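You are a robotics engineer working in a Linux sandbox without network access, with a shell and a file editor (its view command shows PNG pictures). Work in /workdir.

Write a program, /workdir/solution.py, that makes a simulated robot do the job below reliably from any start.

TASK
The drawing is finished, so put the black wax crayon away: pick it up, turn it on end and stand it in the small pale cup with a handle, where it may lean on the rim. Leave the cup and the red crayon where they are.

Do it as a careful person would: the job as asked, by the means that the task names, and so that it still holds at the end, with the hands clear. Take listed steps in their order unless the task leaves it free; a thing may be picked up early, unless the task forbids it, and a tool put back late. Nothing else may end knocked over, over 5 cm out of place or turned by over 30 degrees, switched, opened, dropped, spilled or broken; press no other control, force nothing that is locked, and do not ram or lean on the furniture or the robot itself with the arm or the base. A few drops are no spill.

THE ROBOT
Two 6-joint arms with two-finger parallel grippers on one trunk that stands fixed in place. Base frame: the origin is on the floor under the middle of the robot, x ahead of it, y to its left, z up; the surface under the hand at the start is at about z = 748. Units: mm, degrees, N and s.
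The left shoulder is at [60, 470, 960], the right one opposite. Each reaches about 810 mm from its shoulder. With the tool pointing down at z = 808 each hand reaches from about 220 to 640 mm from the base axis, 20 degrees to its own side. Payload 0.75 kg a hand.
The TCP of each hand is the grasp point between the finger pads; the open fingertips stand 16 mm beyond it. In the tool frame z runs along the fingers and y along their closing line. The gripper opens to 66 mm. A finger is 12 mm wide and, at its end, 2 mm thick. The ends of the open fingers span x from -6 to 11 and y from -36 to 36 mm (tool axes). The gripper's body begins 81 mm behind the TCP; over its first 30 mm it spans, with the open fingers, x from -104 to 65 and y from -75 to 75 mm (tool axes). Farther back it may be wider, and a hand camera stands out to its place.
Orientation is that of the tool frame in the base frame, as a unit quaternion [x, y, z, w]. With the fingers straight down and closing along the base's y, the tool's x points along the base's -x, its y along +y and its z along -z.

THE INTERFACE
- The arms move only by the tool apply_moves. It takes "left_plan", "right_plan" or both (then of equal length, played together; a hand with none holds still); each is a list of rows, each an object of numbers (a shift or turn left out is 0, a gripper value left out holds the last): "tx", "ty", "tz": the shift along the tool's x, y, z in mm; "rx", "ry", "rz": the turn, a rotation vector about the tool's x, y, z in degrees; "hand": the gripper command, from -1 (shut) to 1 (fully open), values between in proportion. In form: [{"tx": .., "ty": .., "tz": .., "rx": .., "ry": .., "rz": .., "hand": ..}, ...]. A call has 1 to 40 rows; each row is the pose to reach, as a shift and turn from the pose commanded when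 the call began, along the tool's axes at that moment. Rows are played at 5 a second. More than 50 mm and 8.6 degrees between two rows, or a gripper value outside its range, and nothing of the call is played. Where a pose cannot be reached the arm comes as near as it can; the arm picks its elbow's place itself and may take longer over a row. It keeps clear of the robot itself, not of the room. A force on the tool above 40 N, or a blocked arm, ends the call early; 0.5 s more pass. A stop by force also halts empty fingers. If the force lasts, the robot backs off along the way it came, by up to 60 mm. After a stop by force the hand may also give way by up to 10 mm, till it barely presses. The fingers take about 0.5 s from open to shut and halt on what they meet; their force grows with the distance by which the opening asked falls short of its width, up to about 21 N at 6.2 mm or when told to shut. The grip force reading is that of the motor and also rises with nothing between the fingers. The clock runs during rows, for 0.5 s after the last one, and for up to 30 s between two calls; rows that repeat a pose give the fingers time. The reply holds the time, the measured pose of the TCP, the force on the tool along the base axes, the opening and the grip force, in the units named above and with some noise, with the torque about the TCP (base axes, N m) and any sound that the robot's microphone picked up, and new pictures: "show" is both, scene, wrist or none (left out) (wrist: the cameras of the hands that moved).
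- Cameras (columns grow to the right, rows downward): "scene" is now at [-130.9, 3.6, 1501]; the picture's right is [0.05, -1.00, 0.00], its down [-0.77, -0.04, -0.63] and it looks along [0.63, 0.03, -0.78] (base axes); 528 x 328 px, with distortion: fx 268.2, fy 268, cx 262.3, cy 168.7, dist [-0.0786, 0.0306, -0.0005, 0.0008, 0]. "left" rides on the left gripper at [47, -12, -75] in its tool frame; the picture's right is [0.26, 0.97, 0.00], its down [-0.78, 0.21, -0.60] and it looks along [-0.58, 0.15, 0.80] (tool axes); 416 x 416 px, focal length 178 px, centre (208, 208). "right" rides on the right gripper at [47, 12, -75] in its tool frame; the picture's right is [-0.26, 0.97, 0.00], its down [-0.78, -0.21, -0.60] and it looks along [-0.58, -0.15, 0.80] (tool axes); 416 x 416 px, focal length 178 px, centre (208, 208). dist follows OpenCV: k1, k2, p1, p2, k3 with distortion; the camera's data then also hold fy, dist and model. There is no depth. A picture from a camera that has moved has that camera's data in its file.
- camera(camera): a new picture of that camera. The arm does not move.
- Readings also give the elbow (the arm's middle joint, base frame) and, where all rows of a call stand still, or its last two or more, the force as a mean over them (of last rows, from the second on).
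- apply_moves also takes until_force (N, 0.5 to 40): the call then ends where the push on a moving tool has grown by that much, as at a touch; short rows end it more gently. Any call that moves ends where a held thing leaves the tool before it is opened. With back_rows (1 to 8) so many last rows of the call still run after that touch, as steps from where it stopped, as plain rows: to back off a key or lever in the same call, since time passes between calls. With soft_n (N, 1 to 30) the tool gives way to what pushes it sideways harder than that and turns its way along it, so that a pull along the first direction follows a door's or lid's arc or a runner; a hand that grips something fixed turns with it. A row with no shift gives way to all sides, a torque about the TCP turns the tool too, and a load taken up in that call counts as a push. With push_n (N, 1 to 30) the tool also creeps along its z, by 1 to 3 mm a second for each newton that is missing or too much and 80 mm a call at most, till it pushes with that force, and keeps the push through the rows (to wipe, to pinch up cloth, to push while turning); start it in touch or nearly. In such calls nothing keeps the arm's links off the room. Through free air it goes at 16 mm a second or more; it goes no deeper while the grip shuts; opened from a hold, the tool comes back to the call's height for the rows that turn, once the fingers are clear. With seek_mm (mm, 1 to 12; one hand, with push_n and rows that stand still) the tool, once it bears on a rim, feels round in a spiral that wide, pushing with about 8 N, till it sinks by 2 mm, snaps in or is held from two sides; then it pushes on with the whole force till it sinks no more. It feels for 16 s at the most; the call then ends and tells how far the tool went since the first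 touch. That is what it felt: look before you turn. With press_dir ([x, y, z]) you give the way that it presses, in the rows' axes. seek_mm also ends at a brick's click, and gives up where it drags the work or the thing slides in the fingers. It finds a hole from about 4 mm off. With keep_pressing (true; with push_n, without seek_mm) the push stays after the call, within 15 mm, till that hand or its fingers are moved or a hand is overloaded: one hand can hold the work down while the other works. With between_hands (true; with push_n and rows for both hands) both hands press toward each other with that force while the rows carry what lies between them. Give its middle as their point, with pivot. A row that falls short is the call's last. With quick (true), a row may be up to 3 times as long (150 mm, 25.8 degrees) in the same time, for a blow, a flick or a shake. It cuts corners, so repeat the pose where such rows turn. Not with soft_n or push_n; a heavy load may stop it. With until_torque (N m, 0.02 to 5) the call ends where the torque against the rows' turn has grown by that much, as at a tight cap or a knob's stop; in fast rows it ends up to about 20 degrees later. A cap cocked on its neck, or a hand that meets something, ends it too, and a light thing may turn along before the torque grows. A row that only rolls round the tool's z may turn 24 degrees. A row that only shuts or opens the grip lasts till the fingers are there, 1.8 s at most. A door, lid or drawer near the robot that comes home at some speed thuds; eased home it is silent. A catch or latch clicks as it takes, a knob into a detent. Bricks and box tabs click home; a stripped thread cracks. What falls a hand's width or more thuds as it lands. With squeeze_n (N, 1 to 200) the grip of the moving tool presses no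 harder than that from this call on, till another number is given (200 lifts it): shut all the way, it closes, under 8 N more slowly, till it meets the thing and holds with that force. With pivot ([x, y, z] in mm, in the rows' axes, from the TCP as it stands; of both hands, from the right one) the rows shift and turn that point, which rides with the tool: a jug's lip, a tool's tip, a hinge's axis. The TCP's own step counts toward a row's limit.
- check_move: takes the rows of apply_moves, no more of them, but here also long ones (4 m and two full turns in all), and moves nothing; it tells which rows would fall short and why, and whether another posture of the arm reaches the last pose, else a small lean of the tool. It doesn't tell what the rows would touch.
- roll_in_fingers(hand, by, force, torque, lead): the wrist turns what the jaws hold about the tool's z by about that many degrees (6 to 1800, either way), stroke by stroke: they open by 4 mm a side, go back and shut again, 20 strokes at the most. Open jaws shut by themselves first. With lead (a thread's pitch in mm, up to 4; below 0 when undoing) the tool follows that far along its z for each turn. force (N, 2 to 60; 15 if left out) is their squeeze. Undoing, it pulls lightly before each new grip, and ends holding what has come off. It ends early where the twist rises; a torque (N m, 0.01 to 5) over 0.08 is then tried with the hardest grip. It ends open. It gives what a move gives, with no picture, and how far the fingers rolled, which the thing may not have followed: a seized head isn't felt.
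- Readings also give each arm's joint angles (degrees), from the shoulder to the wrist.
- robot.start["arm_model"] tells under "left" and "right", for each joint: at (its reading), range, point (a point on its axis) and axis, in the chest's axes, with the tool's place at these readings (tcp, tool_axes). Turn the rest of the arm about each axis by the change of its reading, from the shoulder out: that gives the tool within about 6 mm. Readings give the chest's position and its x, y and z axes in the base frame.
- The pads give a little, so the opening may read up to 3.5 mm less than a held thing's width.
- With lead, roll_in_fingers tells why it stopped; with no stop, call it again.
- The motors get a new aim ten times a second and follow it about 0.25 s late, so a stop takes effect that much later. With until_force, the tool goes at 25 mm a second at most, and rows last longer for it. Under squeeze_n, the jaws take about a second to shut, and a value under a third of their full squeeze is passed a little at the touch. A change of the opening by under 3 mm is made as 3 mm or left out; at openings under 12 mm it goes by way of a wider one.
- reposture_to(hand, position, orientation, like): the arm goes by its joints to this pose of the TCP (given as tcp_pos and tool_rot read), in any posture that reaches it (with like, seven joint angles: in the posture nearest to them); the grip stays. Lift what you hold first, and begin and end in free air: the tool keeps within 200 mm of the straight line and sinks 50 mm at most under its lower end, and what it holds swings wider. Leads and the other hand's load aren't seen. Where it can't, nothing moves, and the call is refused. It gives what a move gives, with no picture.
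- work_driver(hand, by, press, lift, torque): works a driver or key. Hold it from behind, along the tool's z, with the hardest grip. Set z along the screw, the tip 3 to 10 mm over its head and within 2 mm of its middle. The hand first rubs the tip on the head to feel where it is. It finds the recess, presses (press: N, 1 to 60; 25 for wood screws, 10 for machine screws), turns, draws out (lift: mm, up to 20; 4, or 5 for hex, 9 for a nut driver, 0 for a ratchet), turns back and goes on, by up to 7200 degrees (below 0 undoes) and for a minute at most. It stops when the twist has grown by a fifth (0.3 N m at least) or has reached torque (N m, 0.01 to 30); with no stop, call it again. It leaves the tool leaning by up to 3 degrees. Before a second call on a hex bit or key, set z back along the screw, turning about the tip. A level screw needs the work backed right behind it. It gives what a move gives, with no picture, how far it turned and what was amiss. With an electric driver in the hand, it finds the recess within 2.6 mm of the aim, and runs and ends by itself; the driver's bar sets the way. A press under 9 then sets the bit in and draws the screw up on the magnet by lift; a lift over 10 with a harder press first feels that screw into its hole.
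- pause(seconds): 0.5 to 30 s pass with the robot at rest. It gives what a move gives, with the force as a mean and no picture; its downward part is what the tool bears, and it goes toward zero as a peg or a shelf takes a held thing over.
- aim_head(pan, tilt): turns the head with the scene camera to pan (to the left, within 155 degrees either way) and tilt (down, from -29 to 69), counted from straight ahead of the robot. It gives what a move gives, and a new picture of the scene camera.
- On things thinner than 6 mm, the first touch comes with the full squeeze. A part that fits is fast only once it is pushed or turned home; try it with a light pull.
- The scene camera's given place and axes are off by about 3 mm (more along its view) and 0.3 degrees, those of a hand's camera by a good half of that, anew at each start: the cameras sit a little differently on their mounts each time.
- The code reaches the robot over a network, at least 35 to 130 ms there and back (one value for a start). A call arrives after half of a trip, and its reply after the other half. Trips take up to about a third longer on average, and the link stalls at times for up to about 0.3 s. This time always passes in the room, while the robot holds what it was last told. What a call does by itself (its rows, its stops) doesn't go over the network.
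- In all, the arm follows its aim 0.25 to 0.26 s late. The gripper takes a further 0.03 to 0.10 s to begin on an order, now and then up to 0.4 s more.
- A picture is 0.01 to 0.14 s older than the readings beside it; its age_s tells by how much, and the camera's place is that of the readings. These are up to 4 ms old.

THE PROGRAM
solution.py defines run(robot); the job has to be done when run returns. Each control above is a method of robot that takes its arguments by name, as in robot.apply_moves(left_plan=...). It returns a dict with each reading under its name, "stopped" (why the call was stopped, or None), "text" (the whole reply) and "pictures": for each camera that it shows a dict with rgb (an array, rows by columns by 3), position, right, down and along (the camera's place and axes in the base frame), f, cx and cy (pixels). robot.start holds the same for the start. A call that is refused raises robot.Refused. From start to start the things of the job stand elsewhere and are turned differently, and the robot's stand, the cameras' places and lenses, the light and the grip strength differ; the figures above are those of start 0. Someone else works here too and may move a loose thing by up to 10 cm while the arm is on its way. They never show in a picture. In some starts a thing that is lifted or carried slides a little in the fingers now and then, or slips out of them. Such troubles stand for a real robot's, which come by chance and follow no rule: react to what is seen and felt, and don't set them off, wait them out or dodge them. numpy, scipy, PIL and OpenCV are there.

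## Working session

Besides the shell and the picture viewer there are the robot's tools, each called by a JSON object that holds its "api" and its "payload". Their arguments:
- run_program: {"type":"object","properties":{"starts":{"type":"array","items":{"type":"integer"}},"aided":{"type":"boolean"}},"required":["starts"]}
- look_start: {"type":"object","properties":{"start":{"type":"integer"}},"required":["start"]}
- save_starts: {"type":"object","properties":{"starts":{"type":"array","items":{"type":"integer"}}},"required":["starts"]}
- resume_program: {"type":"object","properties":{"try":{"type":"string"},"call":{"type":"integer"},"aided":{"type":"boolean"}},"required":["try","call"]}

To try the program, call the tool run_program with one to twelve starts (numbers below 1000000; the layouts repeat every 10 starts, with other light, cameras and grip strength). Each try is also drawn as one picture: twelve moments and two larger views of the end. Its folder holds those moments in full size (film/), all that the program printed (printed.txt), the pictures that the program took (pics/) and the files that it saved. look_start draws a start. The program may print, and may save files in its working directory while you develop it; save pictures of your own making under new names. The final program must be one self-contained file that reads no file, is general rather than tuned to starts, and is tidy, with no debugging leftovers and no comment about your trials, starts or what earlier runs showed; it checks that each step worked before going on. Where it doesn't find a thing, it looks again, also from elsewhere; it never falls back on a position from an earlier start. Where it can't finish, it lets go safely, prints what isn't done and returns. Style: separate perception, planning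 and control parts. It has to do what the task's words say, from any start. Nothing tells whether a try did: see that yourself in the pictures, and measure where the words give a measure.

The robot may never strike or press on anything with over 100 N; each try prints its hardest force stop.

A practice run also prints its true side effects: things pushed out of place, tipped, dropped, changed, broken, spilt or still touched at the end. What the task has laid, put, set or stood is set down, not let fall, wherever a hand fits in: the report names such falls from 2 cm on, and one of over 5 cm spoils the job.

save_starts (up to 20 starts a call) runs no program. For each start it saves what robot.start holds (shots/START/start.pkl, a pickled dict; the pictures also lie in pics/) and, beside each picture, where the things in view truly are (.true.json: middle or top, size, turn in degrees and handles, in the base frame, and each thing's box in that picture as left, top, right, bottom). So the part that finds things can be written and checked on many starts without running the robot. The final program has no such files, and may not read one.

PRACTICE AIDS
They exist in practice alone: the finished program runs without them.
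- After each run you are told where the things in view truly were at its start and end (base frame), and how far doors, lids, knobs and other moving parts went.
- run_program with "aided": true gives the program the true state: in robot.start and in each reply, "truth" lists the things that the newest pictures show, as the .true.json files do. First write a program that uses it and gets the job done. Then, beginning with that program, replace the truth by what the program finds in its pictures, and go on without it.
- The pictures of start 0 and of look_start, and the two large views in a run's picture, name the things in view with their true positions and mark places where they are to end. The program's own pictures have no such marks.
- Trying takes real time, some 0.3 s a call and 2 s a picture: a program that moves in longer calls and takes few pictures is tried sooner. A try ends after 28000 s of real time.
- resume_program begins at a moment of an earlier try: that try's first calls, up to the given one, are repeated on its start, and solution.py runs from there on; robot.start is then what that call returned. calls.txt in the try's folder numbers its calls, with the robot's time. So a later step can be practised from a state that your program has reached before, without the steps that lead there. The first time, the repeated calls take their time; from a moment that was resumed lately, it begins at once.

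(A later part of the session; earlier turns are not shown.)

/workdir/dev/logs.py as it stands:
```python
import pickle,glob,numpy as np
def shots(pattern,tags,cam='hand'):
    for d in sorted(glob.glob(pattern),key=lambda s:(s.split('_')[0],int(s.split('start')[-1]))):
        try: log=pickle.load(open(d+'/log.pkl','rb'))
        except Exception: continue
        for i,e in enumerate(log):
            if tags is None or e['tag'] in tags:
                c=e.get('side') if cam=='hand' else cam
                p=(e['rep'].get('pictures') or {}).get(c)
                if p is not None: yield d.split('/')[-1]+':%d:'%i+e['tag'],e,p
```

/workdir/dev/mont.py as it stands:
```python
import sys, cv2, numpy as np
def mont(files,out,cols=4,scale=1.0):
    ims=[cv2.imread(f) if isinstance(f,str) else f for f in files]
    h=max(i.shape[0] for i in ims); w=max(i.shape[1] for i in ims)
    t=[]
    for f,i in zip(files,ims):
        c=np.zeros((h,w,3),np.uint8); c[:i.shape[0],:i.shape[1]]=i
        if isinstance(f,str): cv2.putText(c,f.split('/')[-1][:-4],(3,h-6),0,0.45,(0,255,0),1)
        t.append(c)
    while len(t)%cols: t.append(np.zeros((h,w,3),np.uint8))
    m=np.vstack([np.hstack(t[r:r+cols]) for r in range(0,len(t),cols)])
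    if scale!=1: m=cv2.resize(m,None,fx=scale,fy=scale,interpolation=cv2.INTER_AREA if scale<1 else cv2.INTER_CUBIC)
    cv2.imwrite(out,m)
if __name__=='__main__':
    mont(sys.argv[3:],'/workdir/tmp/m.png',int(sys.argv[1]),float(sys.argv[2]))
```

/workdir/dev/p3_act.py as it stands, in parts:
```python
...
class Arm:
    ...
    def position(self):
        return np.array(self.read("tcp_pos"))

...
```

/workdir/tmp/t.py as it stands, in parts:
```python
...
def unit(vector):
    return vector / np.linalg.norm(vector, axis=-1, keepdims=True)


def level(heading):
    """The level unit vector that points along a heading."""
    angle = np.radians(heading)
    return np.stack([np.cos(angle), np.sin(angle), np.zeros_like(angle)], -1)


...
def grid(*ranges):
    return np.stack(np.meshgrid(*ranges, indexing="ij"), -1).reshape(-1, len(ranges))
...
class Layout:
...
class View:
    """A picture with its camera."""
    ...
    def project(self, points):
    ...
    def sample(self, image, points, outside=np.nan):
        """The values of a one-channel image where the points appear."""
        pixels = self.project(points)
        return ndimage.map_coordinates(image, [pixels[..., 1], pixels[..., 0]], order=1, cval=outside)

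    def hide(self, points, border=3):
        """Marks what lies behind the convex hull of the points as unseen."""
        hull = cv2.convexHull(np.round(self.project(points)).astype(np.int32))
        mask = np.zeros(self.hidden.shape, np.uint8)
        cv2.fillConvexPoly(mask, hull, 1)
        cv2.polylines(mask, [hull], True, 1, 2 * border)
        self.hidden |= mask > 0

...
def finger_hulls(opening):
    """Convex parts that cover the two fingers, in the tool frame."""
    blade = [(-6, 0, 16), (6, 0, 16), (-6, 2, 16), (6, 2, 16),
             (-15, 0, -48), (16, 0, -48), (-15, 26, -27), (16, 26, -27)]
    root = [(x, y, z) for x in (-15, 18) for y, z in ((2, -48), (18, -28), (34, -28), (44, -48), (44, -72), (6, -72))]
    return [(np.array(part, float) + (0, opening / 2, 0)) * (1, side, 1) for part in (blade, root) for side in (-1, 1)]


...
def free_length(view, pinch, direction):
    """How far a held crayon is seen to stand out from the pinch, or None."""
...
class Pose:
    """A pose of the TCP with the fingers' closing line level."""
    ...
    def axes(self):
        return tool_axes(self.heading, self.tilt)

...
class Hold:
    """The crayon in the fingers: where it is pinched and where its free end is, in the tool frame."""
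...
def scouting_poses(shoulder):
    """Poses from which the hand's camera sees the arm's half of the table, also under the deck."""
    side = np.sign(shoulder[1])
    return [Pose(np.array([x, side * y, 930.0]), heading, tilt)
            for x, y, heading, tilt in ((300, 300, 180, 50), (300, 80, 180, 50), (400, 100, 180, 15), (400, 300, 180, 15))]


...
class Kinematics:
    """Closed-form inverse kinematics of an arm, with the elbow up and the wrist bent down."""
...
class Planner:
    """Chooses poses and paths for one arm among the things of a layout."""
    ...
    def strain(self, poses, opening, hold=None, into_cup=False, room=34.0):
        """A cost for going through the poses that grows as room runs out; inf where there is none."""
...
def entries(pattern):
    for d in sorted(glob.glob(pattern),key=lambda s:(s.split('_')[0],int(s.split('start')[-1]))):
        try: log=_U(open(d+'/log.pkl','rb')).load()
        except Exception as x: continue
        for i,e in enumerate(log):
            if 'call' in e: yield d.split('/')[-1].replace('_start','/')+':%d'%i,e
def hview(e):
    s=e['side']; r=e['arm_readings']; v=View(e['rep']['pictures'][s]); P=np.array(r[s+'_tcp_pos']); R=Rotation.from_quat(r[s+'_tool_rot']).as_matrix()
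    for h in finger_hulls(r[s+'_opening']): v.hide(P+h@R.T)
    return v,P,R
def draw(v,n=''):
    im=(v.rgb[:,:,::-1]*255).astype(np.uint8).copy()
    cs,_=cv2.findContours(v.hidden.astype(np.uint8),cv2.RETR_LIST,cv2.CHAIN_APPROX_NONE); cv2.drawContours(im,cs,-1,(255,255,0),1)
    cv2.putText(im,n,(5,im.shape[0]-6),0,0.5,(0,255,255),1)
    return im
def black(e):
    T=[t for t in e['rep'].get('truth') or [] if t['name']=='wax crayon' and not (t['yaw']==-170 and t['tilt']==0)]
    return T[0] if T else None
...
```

View /workdir/tmp/m.png

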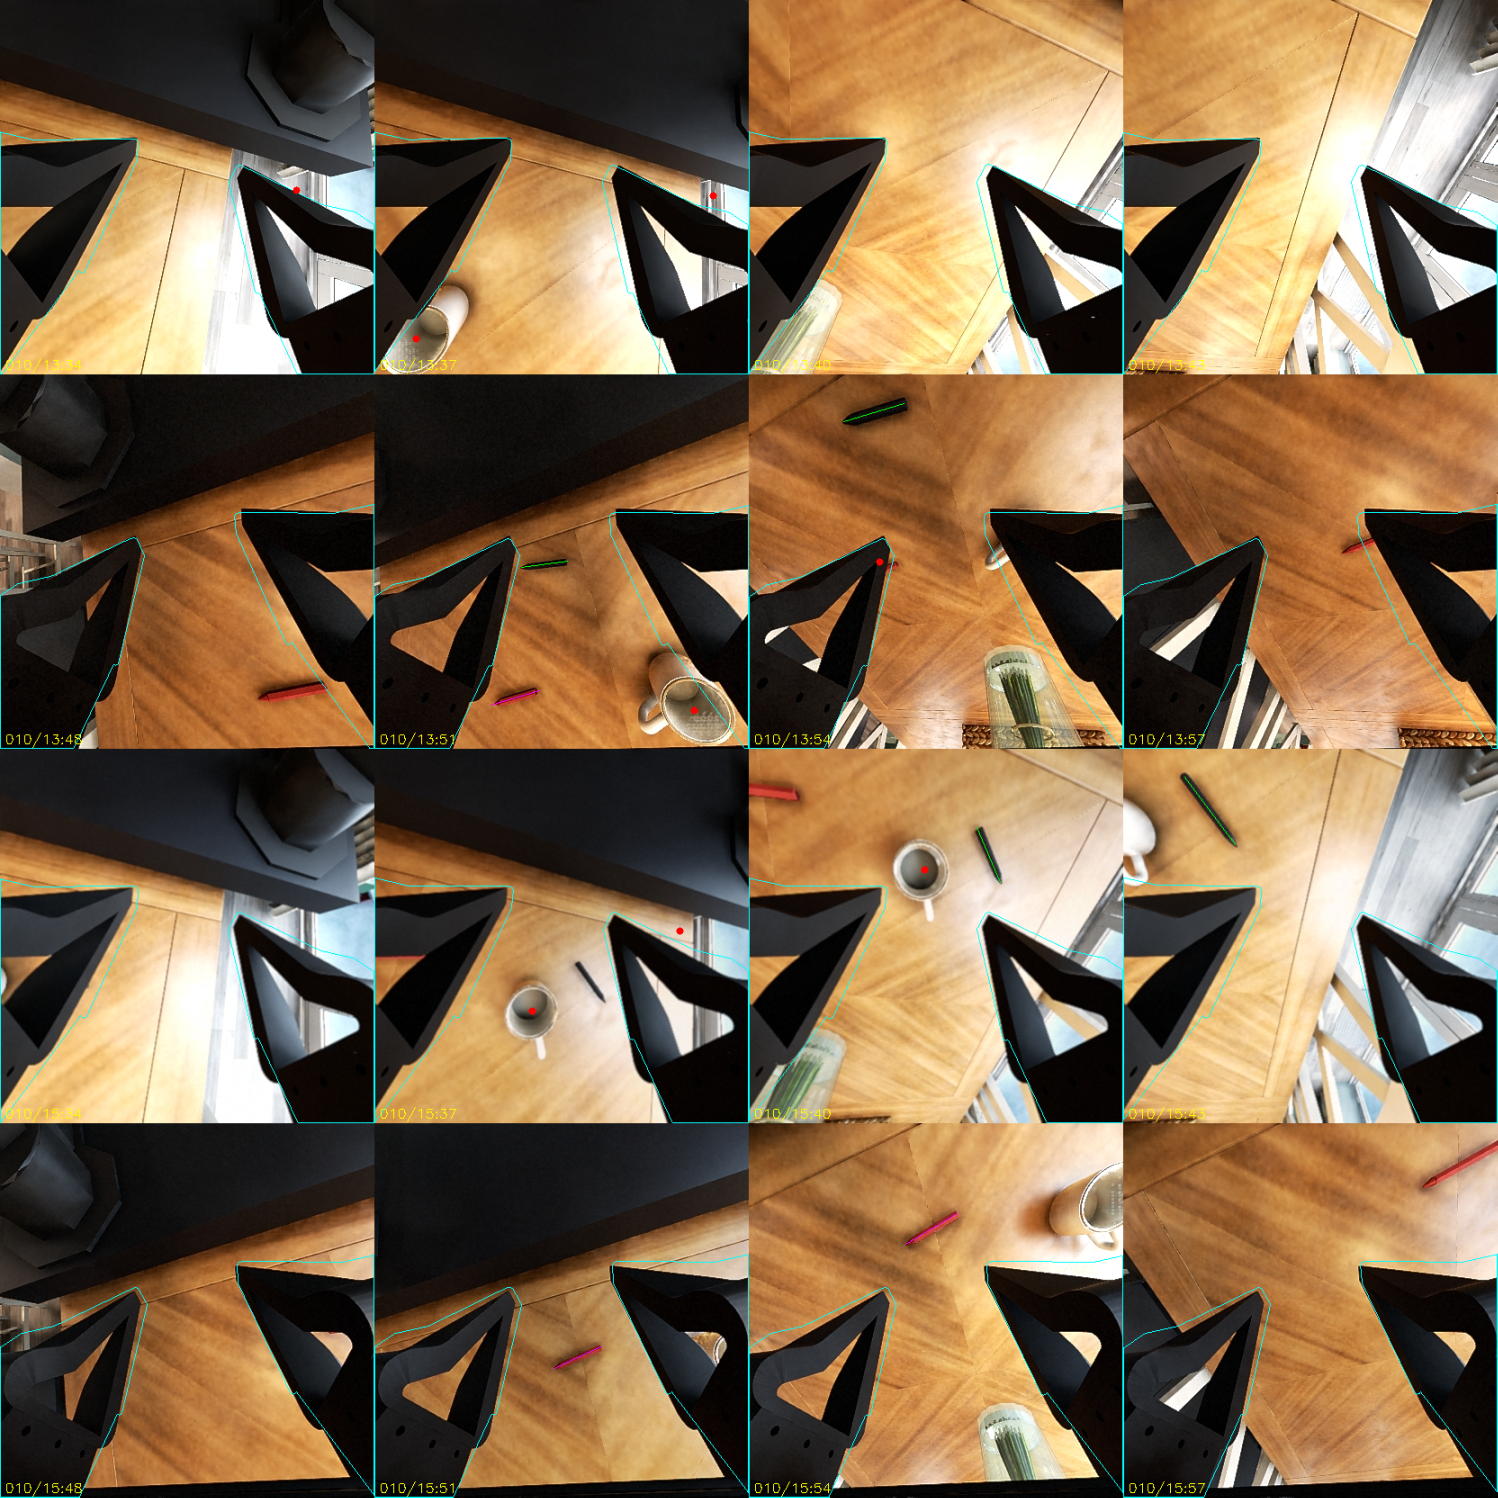

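```bash
cd /workdir && cat > dev/t_tab.py <<'EOF'
for n,e in entries('runs/010_start15'):
    if e['call']=='aim_head':
        v=View(e['rep']['pictures']['scene']); im=cv2.resize(draw(v,n),None,fx=2.5,fy=2.5,interpolation=cv2.INTER_CUBIC)
        for x in range(100,901,100):
            for y in range(-500,501,100):
                p=(v.project(np.array([x,y,748.]))+.5)*2.5; cv2.circle(im,tuple(p.astype(int)),2,(255,0,0),-1)
                if y==0 or x==400: cv2.putText(im,str(x if y==0 else y),tuple(p.astype(int)),0,.4,(0,255,0))
        cv2.imwrite('tmp/m.png',im); break
EOF
cat dev/p0_head.py dev/p1_see.py dev/p2_plan.py dev/t_log.py dev/t_tab.py > tmp/t.py && python3 tmp/t.py
```

```text
(no output)
```

View /workdir/tmp/m.png

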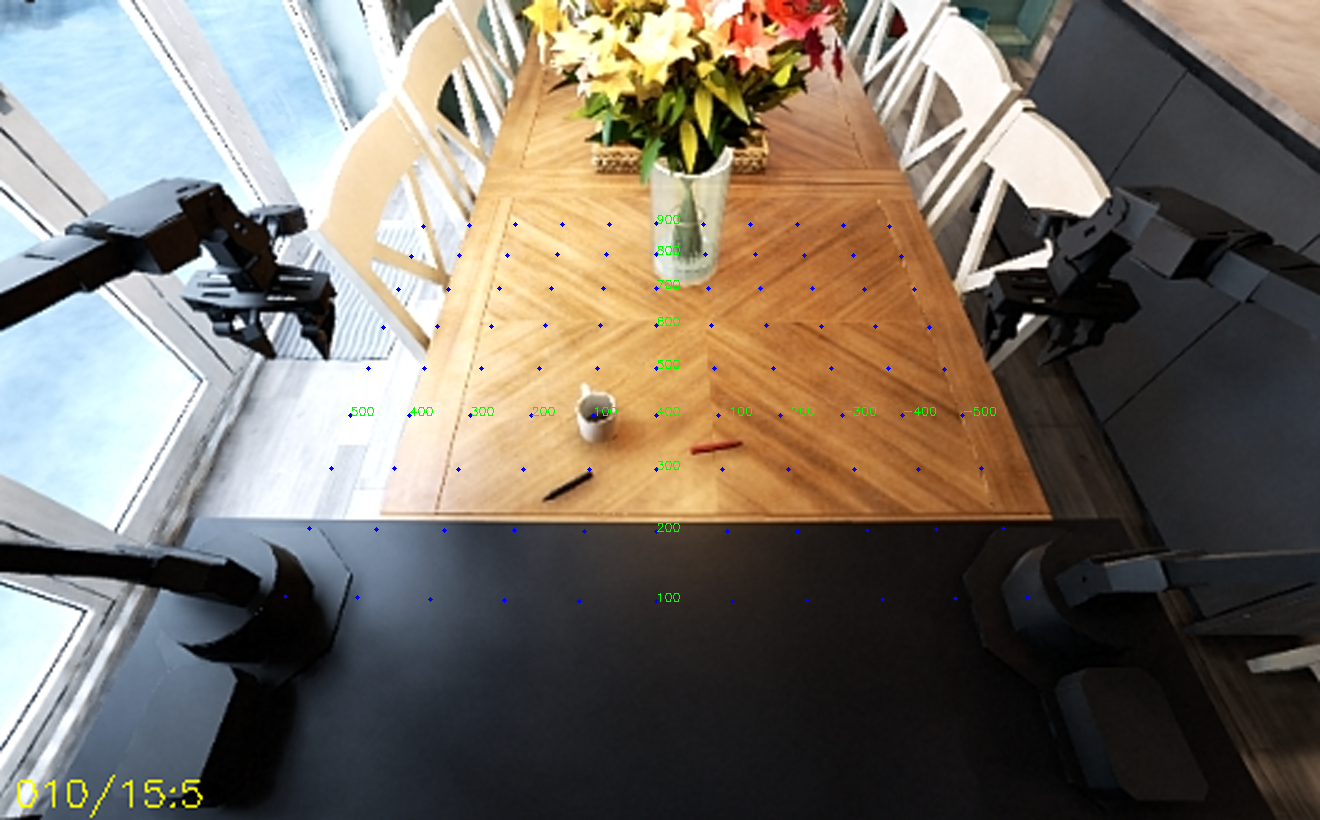

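```bash
cd /workdir && cat > dev/t_cover.py <<'EOF'
import json
st=pickle.load(open('shots/0/start.pkl','rb'))
K={s:Kinematics(st['arm_model'][s],np.array(st['chest position'])) for s in ('left','right')}
def cam(side,pose):
    R=pose.axes; m=1 if side=='right' else -1
    pic=dict(rgb=np.zeros((416,416,3)),position=pose.position+R@np.array([47,12*m,-75.]),right=R@unit(np.array([-.26*m,.97,0])),down=R@unit(np.array([-.78,-.21*m,-.6])),along=R@unit(np.array([-.58,-.15*m,.8])),f=178,cx=208,cy=208)
    v=View(pic)
    for h in finger_hulls(66): v.hide(pose.position+h@R.T,8)
    return v
rng=np.random.default_rng(0); N=4000
C=np.c_[rng.uniform(165,570,N),rng.uniform(-380,330,N),np.full(N,753.5)]; H=rng.uniform(0,180,N)
W=np.where(C[:,0]<250,5.,1.)*np.exp(-(C[:,1]/260)**2)
Pts=C[:,None]+np.linspace(-48,48,5)[None,:,None]*level(H)[:,None]
def sees(side,pose):
    v=cam(side,pose); ok=(v.sample(v.hidden.astype(np.float32),Pts,1.)<.5)&((Pts-v.position)@v.axes[2]>10)
    px=v.project(Pts); ok&=(px>10).all(-1)&(px<405).all(-1)
    t=(790-Pts[...,2])/(v.position[2]-Pts[...,2]); ok&=Pts[...,0]+t*(v.position[0]-Pts[...,0])>180
    return ok.all(1)&(np.linalg.norm(C-v.position,axis=1)<1.55*(v.position[2]-753))
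def mirror(side,c):
    m=1 if side=='left' else -1
    return Pose(np.array([c[0],m*c[1],c[2]]),m*c[3],c[4])
lay=Layout(None,None,[])
cands=[]
for c in grid((280,320,360,400,450,500),(-60,0,60,120,180,240,300),(930,),(0,45,90,135,180,-135,-90,-45),(0,15,30,50)).astype(float):
    if Planner(K['left'],lay).strain([mirror('left',c)]*2,66,room=60)<0.5: cands.append(c)
print(len(cands))
S=np.array([[sees(s,mirror(s,c)) for s in K] for c in cands]).sum(1)
def val(cnt): return (W*np.array([0,1,1.25])[np.minimum(cnt,2)]).sum()
old=sum(sees(s,p).astype(int) for s in K for p in scouting_poses(K[s].shoulder)); print('old',(W*(old>0)).sum()/W.sum())
ch=[]
for k in range(6):
    ch.append(0)
    for it in range(3):
        for j in range(len(ch))[::-1]:
            base=sum((S[i] for a,i in enumerate(ch) if a!=j),np.zeros(N,int)); ch[j]=int(np.argmax([val(base+s) for s in S]))
    cnt=sum(S[i] for i in ch); print(k+1,round((W*(cnt>0)).sum()/W.sum(),3),round((W*(cnt>1)).sum()/W.sum(),3),[tuple(int(x) for x in cands[i]) for i in ch])
EOF
cat dev/p0_head.py dev/p1_see.py dev/p2_plan.py dev/t_log.py dev/t_cover.py > tmp/t.py && time python3 tmp/t.py
```

```text
691
old 0.6133172971960316
1 0.754 0.156 [(360, 0, 930, -45, 30)]
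2 0.899 0.57 [(450, 180, 930, -135, 30), (360, -60, 930, -45, 30)]
3 0.943 0.79 [(400, 300, 930, 0, 15), (360, 60, 930, -90, 30), (450, 120, 930, 0, 30)]
4 0.95 0.918 [(400, 300, 930, 0, 15), (400, 120, 930, -90, 30), (450, 120, 930, 0, 30), (450, 240, 930, 0, 30)]
5 0.957 0.938 [(450, 300, 930, 0, 15), (400, 120, 930, -90, 30), (450, 120, 930, 0, 30), (450, 240, 930, -135, 30), (450, 120, 930, 0, 15)]
6 0.961 0.945 [(450, 300, 930, 0, 30), (400, 120, 930, -90, 30), (450, 180, 930, 0, 30), (450, 240, 930, -135, 30), (450, 120, 930, 0, 15), (400, 120, 930, 0, 0)]
real	0m24.721s
user	0m24.325s
sys	0m0.487s
```

```bash
cd /workdir && cat dev/t_scene.py dev/t_hand.py dev/t_hand1.py; ls runs
```

```text
import pickle,json,time,glob,sys
np.set_printoptions(precision=1,suppress=True,linewidth=200)
E1=[];E2=[];S=[]
for s in sorted(int(x.split('/')[1]) for x in glob.glob('shots/*')):
    d=pickle.load(open(f'shots/{s}/start.pkl','rb'))
    T=json.load(open(f'shots/{s%10}/pics/000_scene.true.json'))['things']
    top=[t for t in T if 'top' in t][0]; cr=[t for t in T if t['name']=='wax crayon'][0]
    v=View(d['pictures']['scene']); t0=time.time()
    b,r=find_crayons(v,0.35); cup=find_cup(v)
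    b=[crayon_at(p,v.position)[0] for p in b]
    ce=None if cup is None else cup.rim[:2]-top['top'][:2]
    he=None if cup is None or cup.handle is None else round(wrap(cup.handle-top['yaw']))
    be=[(c.centre[:2]-cr['centre'][:2],round(wrap(2*(c.heading-cr['yaw']+90))/2)) for c in b]
    S.append(DEBUG['find_cup'])
    if ce is not None: E1.append(ce)
    if b: E2.append(be[0][0])
    if len(b)!=1 or len(r)!=1 or ce is None or (he is not None and abs(he)>15) or np.abs(ce).max()>14 or np.abs(be[0][0]).max()>14:
        print(s,'cup',ce,he,np.round(np.array(DEBUG['find_cup'])*100),np.round(np.array(DEBUG['handle'])*100),'black',be,'red',len(r),round(time.time()-t0,2))
print(np.mean(E1,0),np.std(E1,0),np.mean(E2,0),np.std(E2,0)); S=np.array(S)*100; print(np.sort(S[:,0])[:8],np.sort(S[:,1])[-8:])
import sys,time; sys.path.insert(0,'dev')
from logs import *; from mont import mont
np.set_printoptions(precision=1,suppress=True,linewidth=200)
def handview(e,p):
    v=View(p); s=e['side']; r=e['rep']; P=np.array(r[s+'_tcp_pos']); R=Rotation.from_quat(r[s+'_tool_rot']).as_matrix()
    for h in finger_hulls(r[s+'_opening']): v.hide(P+h@R.T)
    return v,P,R
def draw(v):
    im=(v.rgb[:,:,::-1]*255).astype(np.uint8).copy()
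    cs,_=cv2.findContours(v.hidden.astype(np.uint8),cv2.RETR_LIST,cv2.CHAIN_APPROX_NONE); cv2.drawContours(im,cs,-1,(255,255,0),1)
    return im
ims=[]
for n,e,p in shots('runs/004_*',['look','near','nearer','touch','lift','survey','over']):
    v,P,R=handview(e,p)
    if e['tag'] in ('lift','survey','over'):
        tilt=e['cmd'][4] if e['tag']=='lift' else tilt
        h=Hold.expected(tilt); print('L',free_length(v,P+R@pinch_point(tilt),R@h.direction),end=' ')
    else:
        c=crayon_close_by(v)
        t=[t for t in e['rep']['truth'] if t['name']=='wax crayon' and abs(t['yaw']+170)>0.1]
        if e['tag']=='look': print('\n',n[9:].split(':')[0],end=' ')
        print(None if c is None or not t else np.r_[c.centre-t[0]['centre'],wrap(2*(c.heading-t[0]['yaw']+90))/2].round().astype(int),end=' ')
    if n.startswith(('004_start2:','004_start6:')) and e['tag'] in ('look','touch','lift'): ims.append(draw(v))
mont(ims,'tmp/m.png',3)
002_start0
003_start0
003_start2
003_start4
004_start1
004_start10
004_start11
004_start12
004_start2
004_start3
004_start4
004_start5
004_start6
004_start7
004_start8
004_start9
005_start0
006_start0
009_start3
010_start13
010_start14
010_start15
010_start16
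010_start17
010_start18
010_start19
010_start20
010_start21
010_start22
010_start25
010_start26
```

```bash
cd /workdir && cat > dev/t_len.py <<'EOF'
last=None
for n,e in entries(sys.argv[1]):
    if e['call']=='camera' and e.get('hold') is not None:
        v,P,R=hview(e); t=black(e); run=n.split(':')[0]
        if 'pick_up' in e['tag']:
            h=Hold(*e['hold']); print('\n'+run,end=' ')
        L=free_length(v,P+R@h.pinch,R@h.direction)
        print('s%s:%s'%(e['stage'],L),end=' ')
EOF
cat dev/p0_head.py dev/p1_see.py dev/p2_plan.py dev/t_log.py dev/t_len.py > tmp/t.py && python3 tmp/t.py 'runs/010_*'
```

```text
010/14 sNone:50.0 sNone:50.0 s1:52.5 s2:71.5 s3:52.5 s4:53.0 
010/15 sNone:71.5 sNone:71.5 s1:72.0 s2:72.0 s3:72.5 s4:61.0 
010/17 sNone:70.0 sNone:69.5 s1:73.5 s2:70.0 s3:70.0 s4:61.5 sNone:70.5 s1:72.0 s2:70.5 s3:71.5 s4:57.0 
010/19 sNone:66.5 sNone:65.0 s1:66.0 s1:65.5 s2:65.5 s3:65.0 s4:47.5 
010/21 sNone:70.5 sNone:68.5 s1:69.0 s2:69.0 s3:74.5 s4:57.0 
010/22 sNone:64.0 sNone:64.5 s1:66.0 s2:64.5 s3:65.0 s4:65.5 
010/25 sNone:67.5 sNone:67.5 s1:67.5 s1:67.5 s2:67.5 s3:67.5 s4:50.0 
```

```bash
cd /workdir && cat > dev/t_len2.py <<'EOF'
ims=[]
for n,e in entries(sys.argv[1]):
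    if e['call']=='camera' and e.get('hold') is not None:
        v,P,R=hview(e); t=black(e)
        if 'pick_up' in e['tag']: h=Hold(*e['hold'])
        L=free_length(v,P+R@h.pinch,R@h.direction)
        im=draw(v,n+' %s'%L)
        for d in (50,68): cv2.circle(im,tuple(v.project(P+R@(h.pinch+d*h.direction)+R@np.array([0,8,0])).astype(int)),2,(0,255,0),-1)
        ims.append(im); print(n,L,t and (np.array(t['centre'])-P)@R)
mont(ims[:12],'tmp/m.png',3)
EOF
cat dev/p0_head.py dev/p1_see.py dev/p2_plan.py dev/t_log.py dev/t_len2.py > tmp/t.py && python3 tmp/t.py 'runs/010_start14'; grep -n "Looking" runs/010_start17/printed.txt
```

```text
010/14:20 50.0 [13.7 -6.1 32.6]
010/14:23 50.0 [16.4  4.3 37.3]
010/14:25 52.5 [17.3  4.4 37.3]
010/14:27 71.5 [17.7  4.2 37.4]
010/14:30 52.5 [17.5  5.6 37.6]
010/14:32 53.0 [16.8  6.  37.9]
1:Looking again: the crayon isn't where it was seen.
2:Looking again: the crayon isn't where it was seen.
```

View /workdir/tmp/m.png

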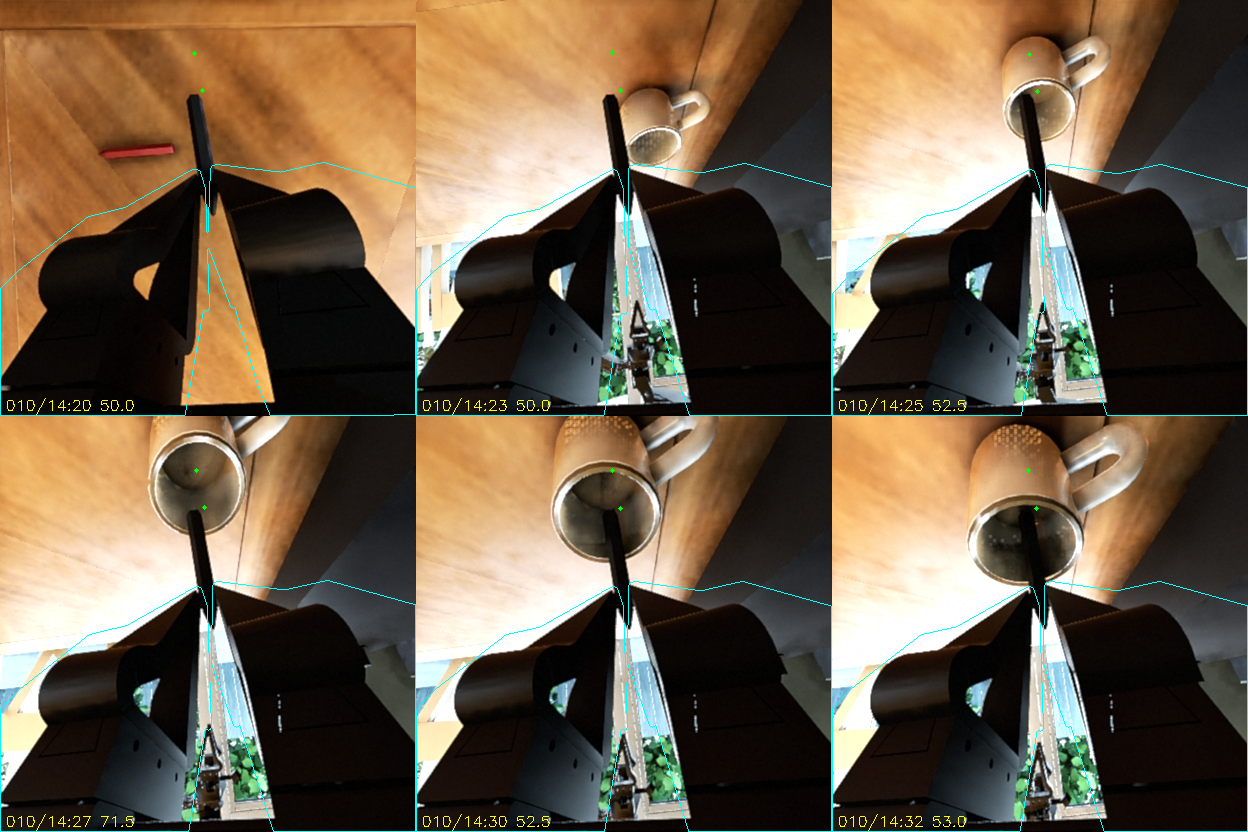

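```bash
cd /workdir && cut -c1-220 runs/010_start14/trace.txt | sed -n 8,50p; ls runs/010_start14/film; cat runs/010_start14/calls.txt | head -30 | cut -c1-150
```

```text
7 apply_moves travel<fetch right 11.7 10 [ 370.2 -224.   851.2] F [-13.  -10.9   0.9] o 30.0
8 camera look<come_down<fetch right None cr [ 328.4 -238.6  753.5] -158 ([330.0, -246.0, 753.0], -69.0, 0) ([277.0, 10.0, 755.0], -150.0, None)
9 apply_moves reach<come_down<fetch right 13.3 4 [ 354.2 -227.8  786.6] F [3.1 2.3 5.4] o 30.0
10 camera look<come_down<fetch right None cr [ 324.6 -239.9  733.2] 18 ([330.0, -246.0, 753.0], -69.0, 0) ([277.0, 10.0, 755.0], -150.0, None)
11 apply_moves reach<come_down<fetch right 14.5 2 [ 357.1 -234.3  771.4] F [-2.5 -1.   4.5] o 30.0
12 camera look<come_down<fetch right None cr [ 330.5 -241.7  746.4] 17 ([330.0, -246.0, 753.0], -69.0, 0) ([277.0, 10.0, 755.0], -150.0, None)
13 apply_moves reach<come_down<fetch right 15.7 2 [ 356.6 -234.9  767.6] F [-7.9 -5.   5.3] o 30.0
14 apply_moves touch_down<come_down<fetch right 17.0 3 [ 356.3 -234.8  764.5] F [-9.1 -5.1  6.2] o 30.0
15 apply_moves touch_down<come_down<fetch right 18.3 3 [ 356.4 -235.   763.3] F [-6.  -4.  10.3] o 29.8
16 apply_moves touch_down<come_down<fetch right 19.6 3 [ 356.4 -234.9  763.2] F [-7.2 -6.  12.3] o 29.6
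17 apply_moves touch_down<come_down<fetch right 20.6 2 [ 356.4 -234.9  763.2] F [-5.5 -4.9 10.8] o 29.5
18 apply_moves shut<pick_up<fetch right 22.2 4 [ 356.1 -232.7  763. ] F [-3.1 -1.5  7.6] o 9.6
19 apply_moves reach<pick_up<fetch right 23.7 4 [ 365.7 -231.4  829.5] F [-0.8  0.  -8.5] o 9.6
20 camera look<look_while_holding<pick_up<fetch right None ([341.0, -246.0, 808.0], -65.0, 23) ([277.0, 10.0, 755.0], -150.0, None)
    dbg {'length': np.float64(50.0)}
21 check_move can_follow<travel<deliver right None every row is in reach
22 apply_moves travel<deliver right 28.6 19 [318.7 -57.2 896.2] F [-4.6 -4.3  2.3] o 9.6
23 camera look<look_while_holding<stand_in_cup<deliver right None ([314.0, -51.0, 856.0], 23.0, 82) ([277.0, 10.0, 755.0], -150.0, None)
    dbg {'length': np.float64(50.0), 'track': array([73., 52., 38.])}
24 apply_moves reach<stand_in_cup<deliver right 31.2 3 [289.7 -13.4 897.7] F [ -7.  -12.2   1.9] o 9.6
25 camera look<look_while_holding<stand_in_cup<deliver right None cup [285.7  21.  812.9] ([285.0, -8.0, 857.0], 24.0, 82) ([277.0, 10.0, 755.0], -150.0, None)
    dbg {'length': np.float64(52.5), 'track': array([68., 56., 49.])}
26 apply_moves reach<stand_in_cup<deliver right 33.5 3 [284.4  21.8 888. ] F [ -7.3 -13.2   2.3] o 9.6
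27 camera look<stand_in_cup<deliver right None cup [282.9  18.2 810.7] ([280.0, 27.0, 847.0], 24.0, 82) ([277.0, 10.0, 755.0], -150.0, None)
    dbg {'track': array([86., 69., 64.])}
28 apply_moves reach<stand_in_cup<deliver right 35.3 2 [281.2  24.8 865.4] F [1.9 2.  5.2] o 9.6
29 apply_moves reach<stand_in_cup<deliver right 36.3 2 [279.7  22.4 861.1] F [2.1 2.1 5.8] o 9.6
30 camera look<stand_in_cup<deliver right None cup [280.7  17.7 809.7] ([274.0, 28.0, 820.0], 24.0, 83) ([277.0, 10.0, 755.0], -150.0, None)
    dbg {'track': array([88., 69., 63.])}
31 apply_moves reach<stand_in_cup<deliver right 38.3 2 [280.3  20.7 841.9] F [1.6 2.9 6. ] o 9.6
32 camera look<stand_in_cup<deliver right None cup [282.4  15.5 810.3] ([274.0, 27.0, 801.0], 24.0, 83) ([277.0, 10.0, 755.0], -150.0, None)
    dbg {'track': array([83., 60., 50.])}
33 apply_moves reach<stand_in_cup<deliver right 40.1 2 [281.9  22.  836.5] F [-0.2  1.6 13. ] o 9.6
34 apply_moves reach<stand_in_cup<deliver right 41.1 2 [283.9  21.9 835.1] F [ 2.5  7.4 18. ] o 9.8
35 apply_moves reach<stand_in_cup<deliver right 42.2 2 [282.7  18.9 830.2] F [ 2.3  6.7 17. ] o 9.8
36 apply_moves reach<stand_in_cup<deliver right 43.2 2 [282.2  17.7 828.3] F [ 3.5  5.2 18.6] o 9.7
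37 apply_moves let_go<stand_in_cup<deliver right 45.0 5 [280.4  10.3 810.9] F [0.3 0.9 8.7] o 21.2
38 apply_moves reach<stand_in_cup<deliver right 46.6 4 [279.3 -22.2 849.2] F [ 7.7 13.8 -7.5] o 21.7
39 apply_moves reach<stand_in_cup<deliver right 47.7 2 [281.4 -21.  867.8] F [-1.  -0.7 -9.5] o 21.7
40 camera look<stand_in_cup<deliver right None cup [283.2  13.8 810.9] ([278.0, 3.0, 792.0], -16.0, 121) ([278.0, 11.0, 755.0], -150.0, None)
    dbg {'track': array([95., 53., 41.]), 'in_cup': np.float64(1.0)}
41 check_move can_follow<travel<park right None every row is in reach
42 apply_moves travel<park right 53.1 18 [ 318.2 -432.   995.8] F [-1.2  0.7 -8.5] o 21.7
00_0s.png
01_6s.png
02_8s.png
03_13s.png
04_20s.png
05_29s.png
06_34s.png
07_40s.png
08_47s.png
09_53s.png
10_54s.png
11_54s.png
1 0.2 s check_move
2 4.3 s apply_moves
3 4.5 s check_move
4 6.2 s apply_moves
5 7.7 s aim_head
6 9.0 s check_move
7 11.7 s apply_moves
8 11.8 s camera
9 13.3 s apply_moves
10 13.4 s camera
11 14.5 s apply_moves
12 14.7 s camera
13 15.7 s apply_moves
14 17.0 s apply_moves
15 18.3 s apply_moves
16 19.6 s apply_moves
17 20.6 s apply_moves
18 22.2 s apply_moves
19 23.7 s apply_moves
20 23.8 s camera
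21 24.1 s check_move
22 28.6 s apply_moves
23 28.7 s camera
24 31.2 s apply_moves
25 31.3 s camera
26 33.5 s apply_moves
27 33.6 s camera
28 35.3 s apply_moves
29 36.3 s apply_moves
30 36.6 s camera
```

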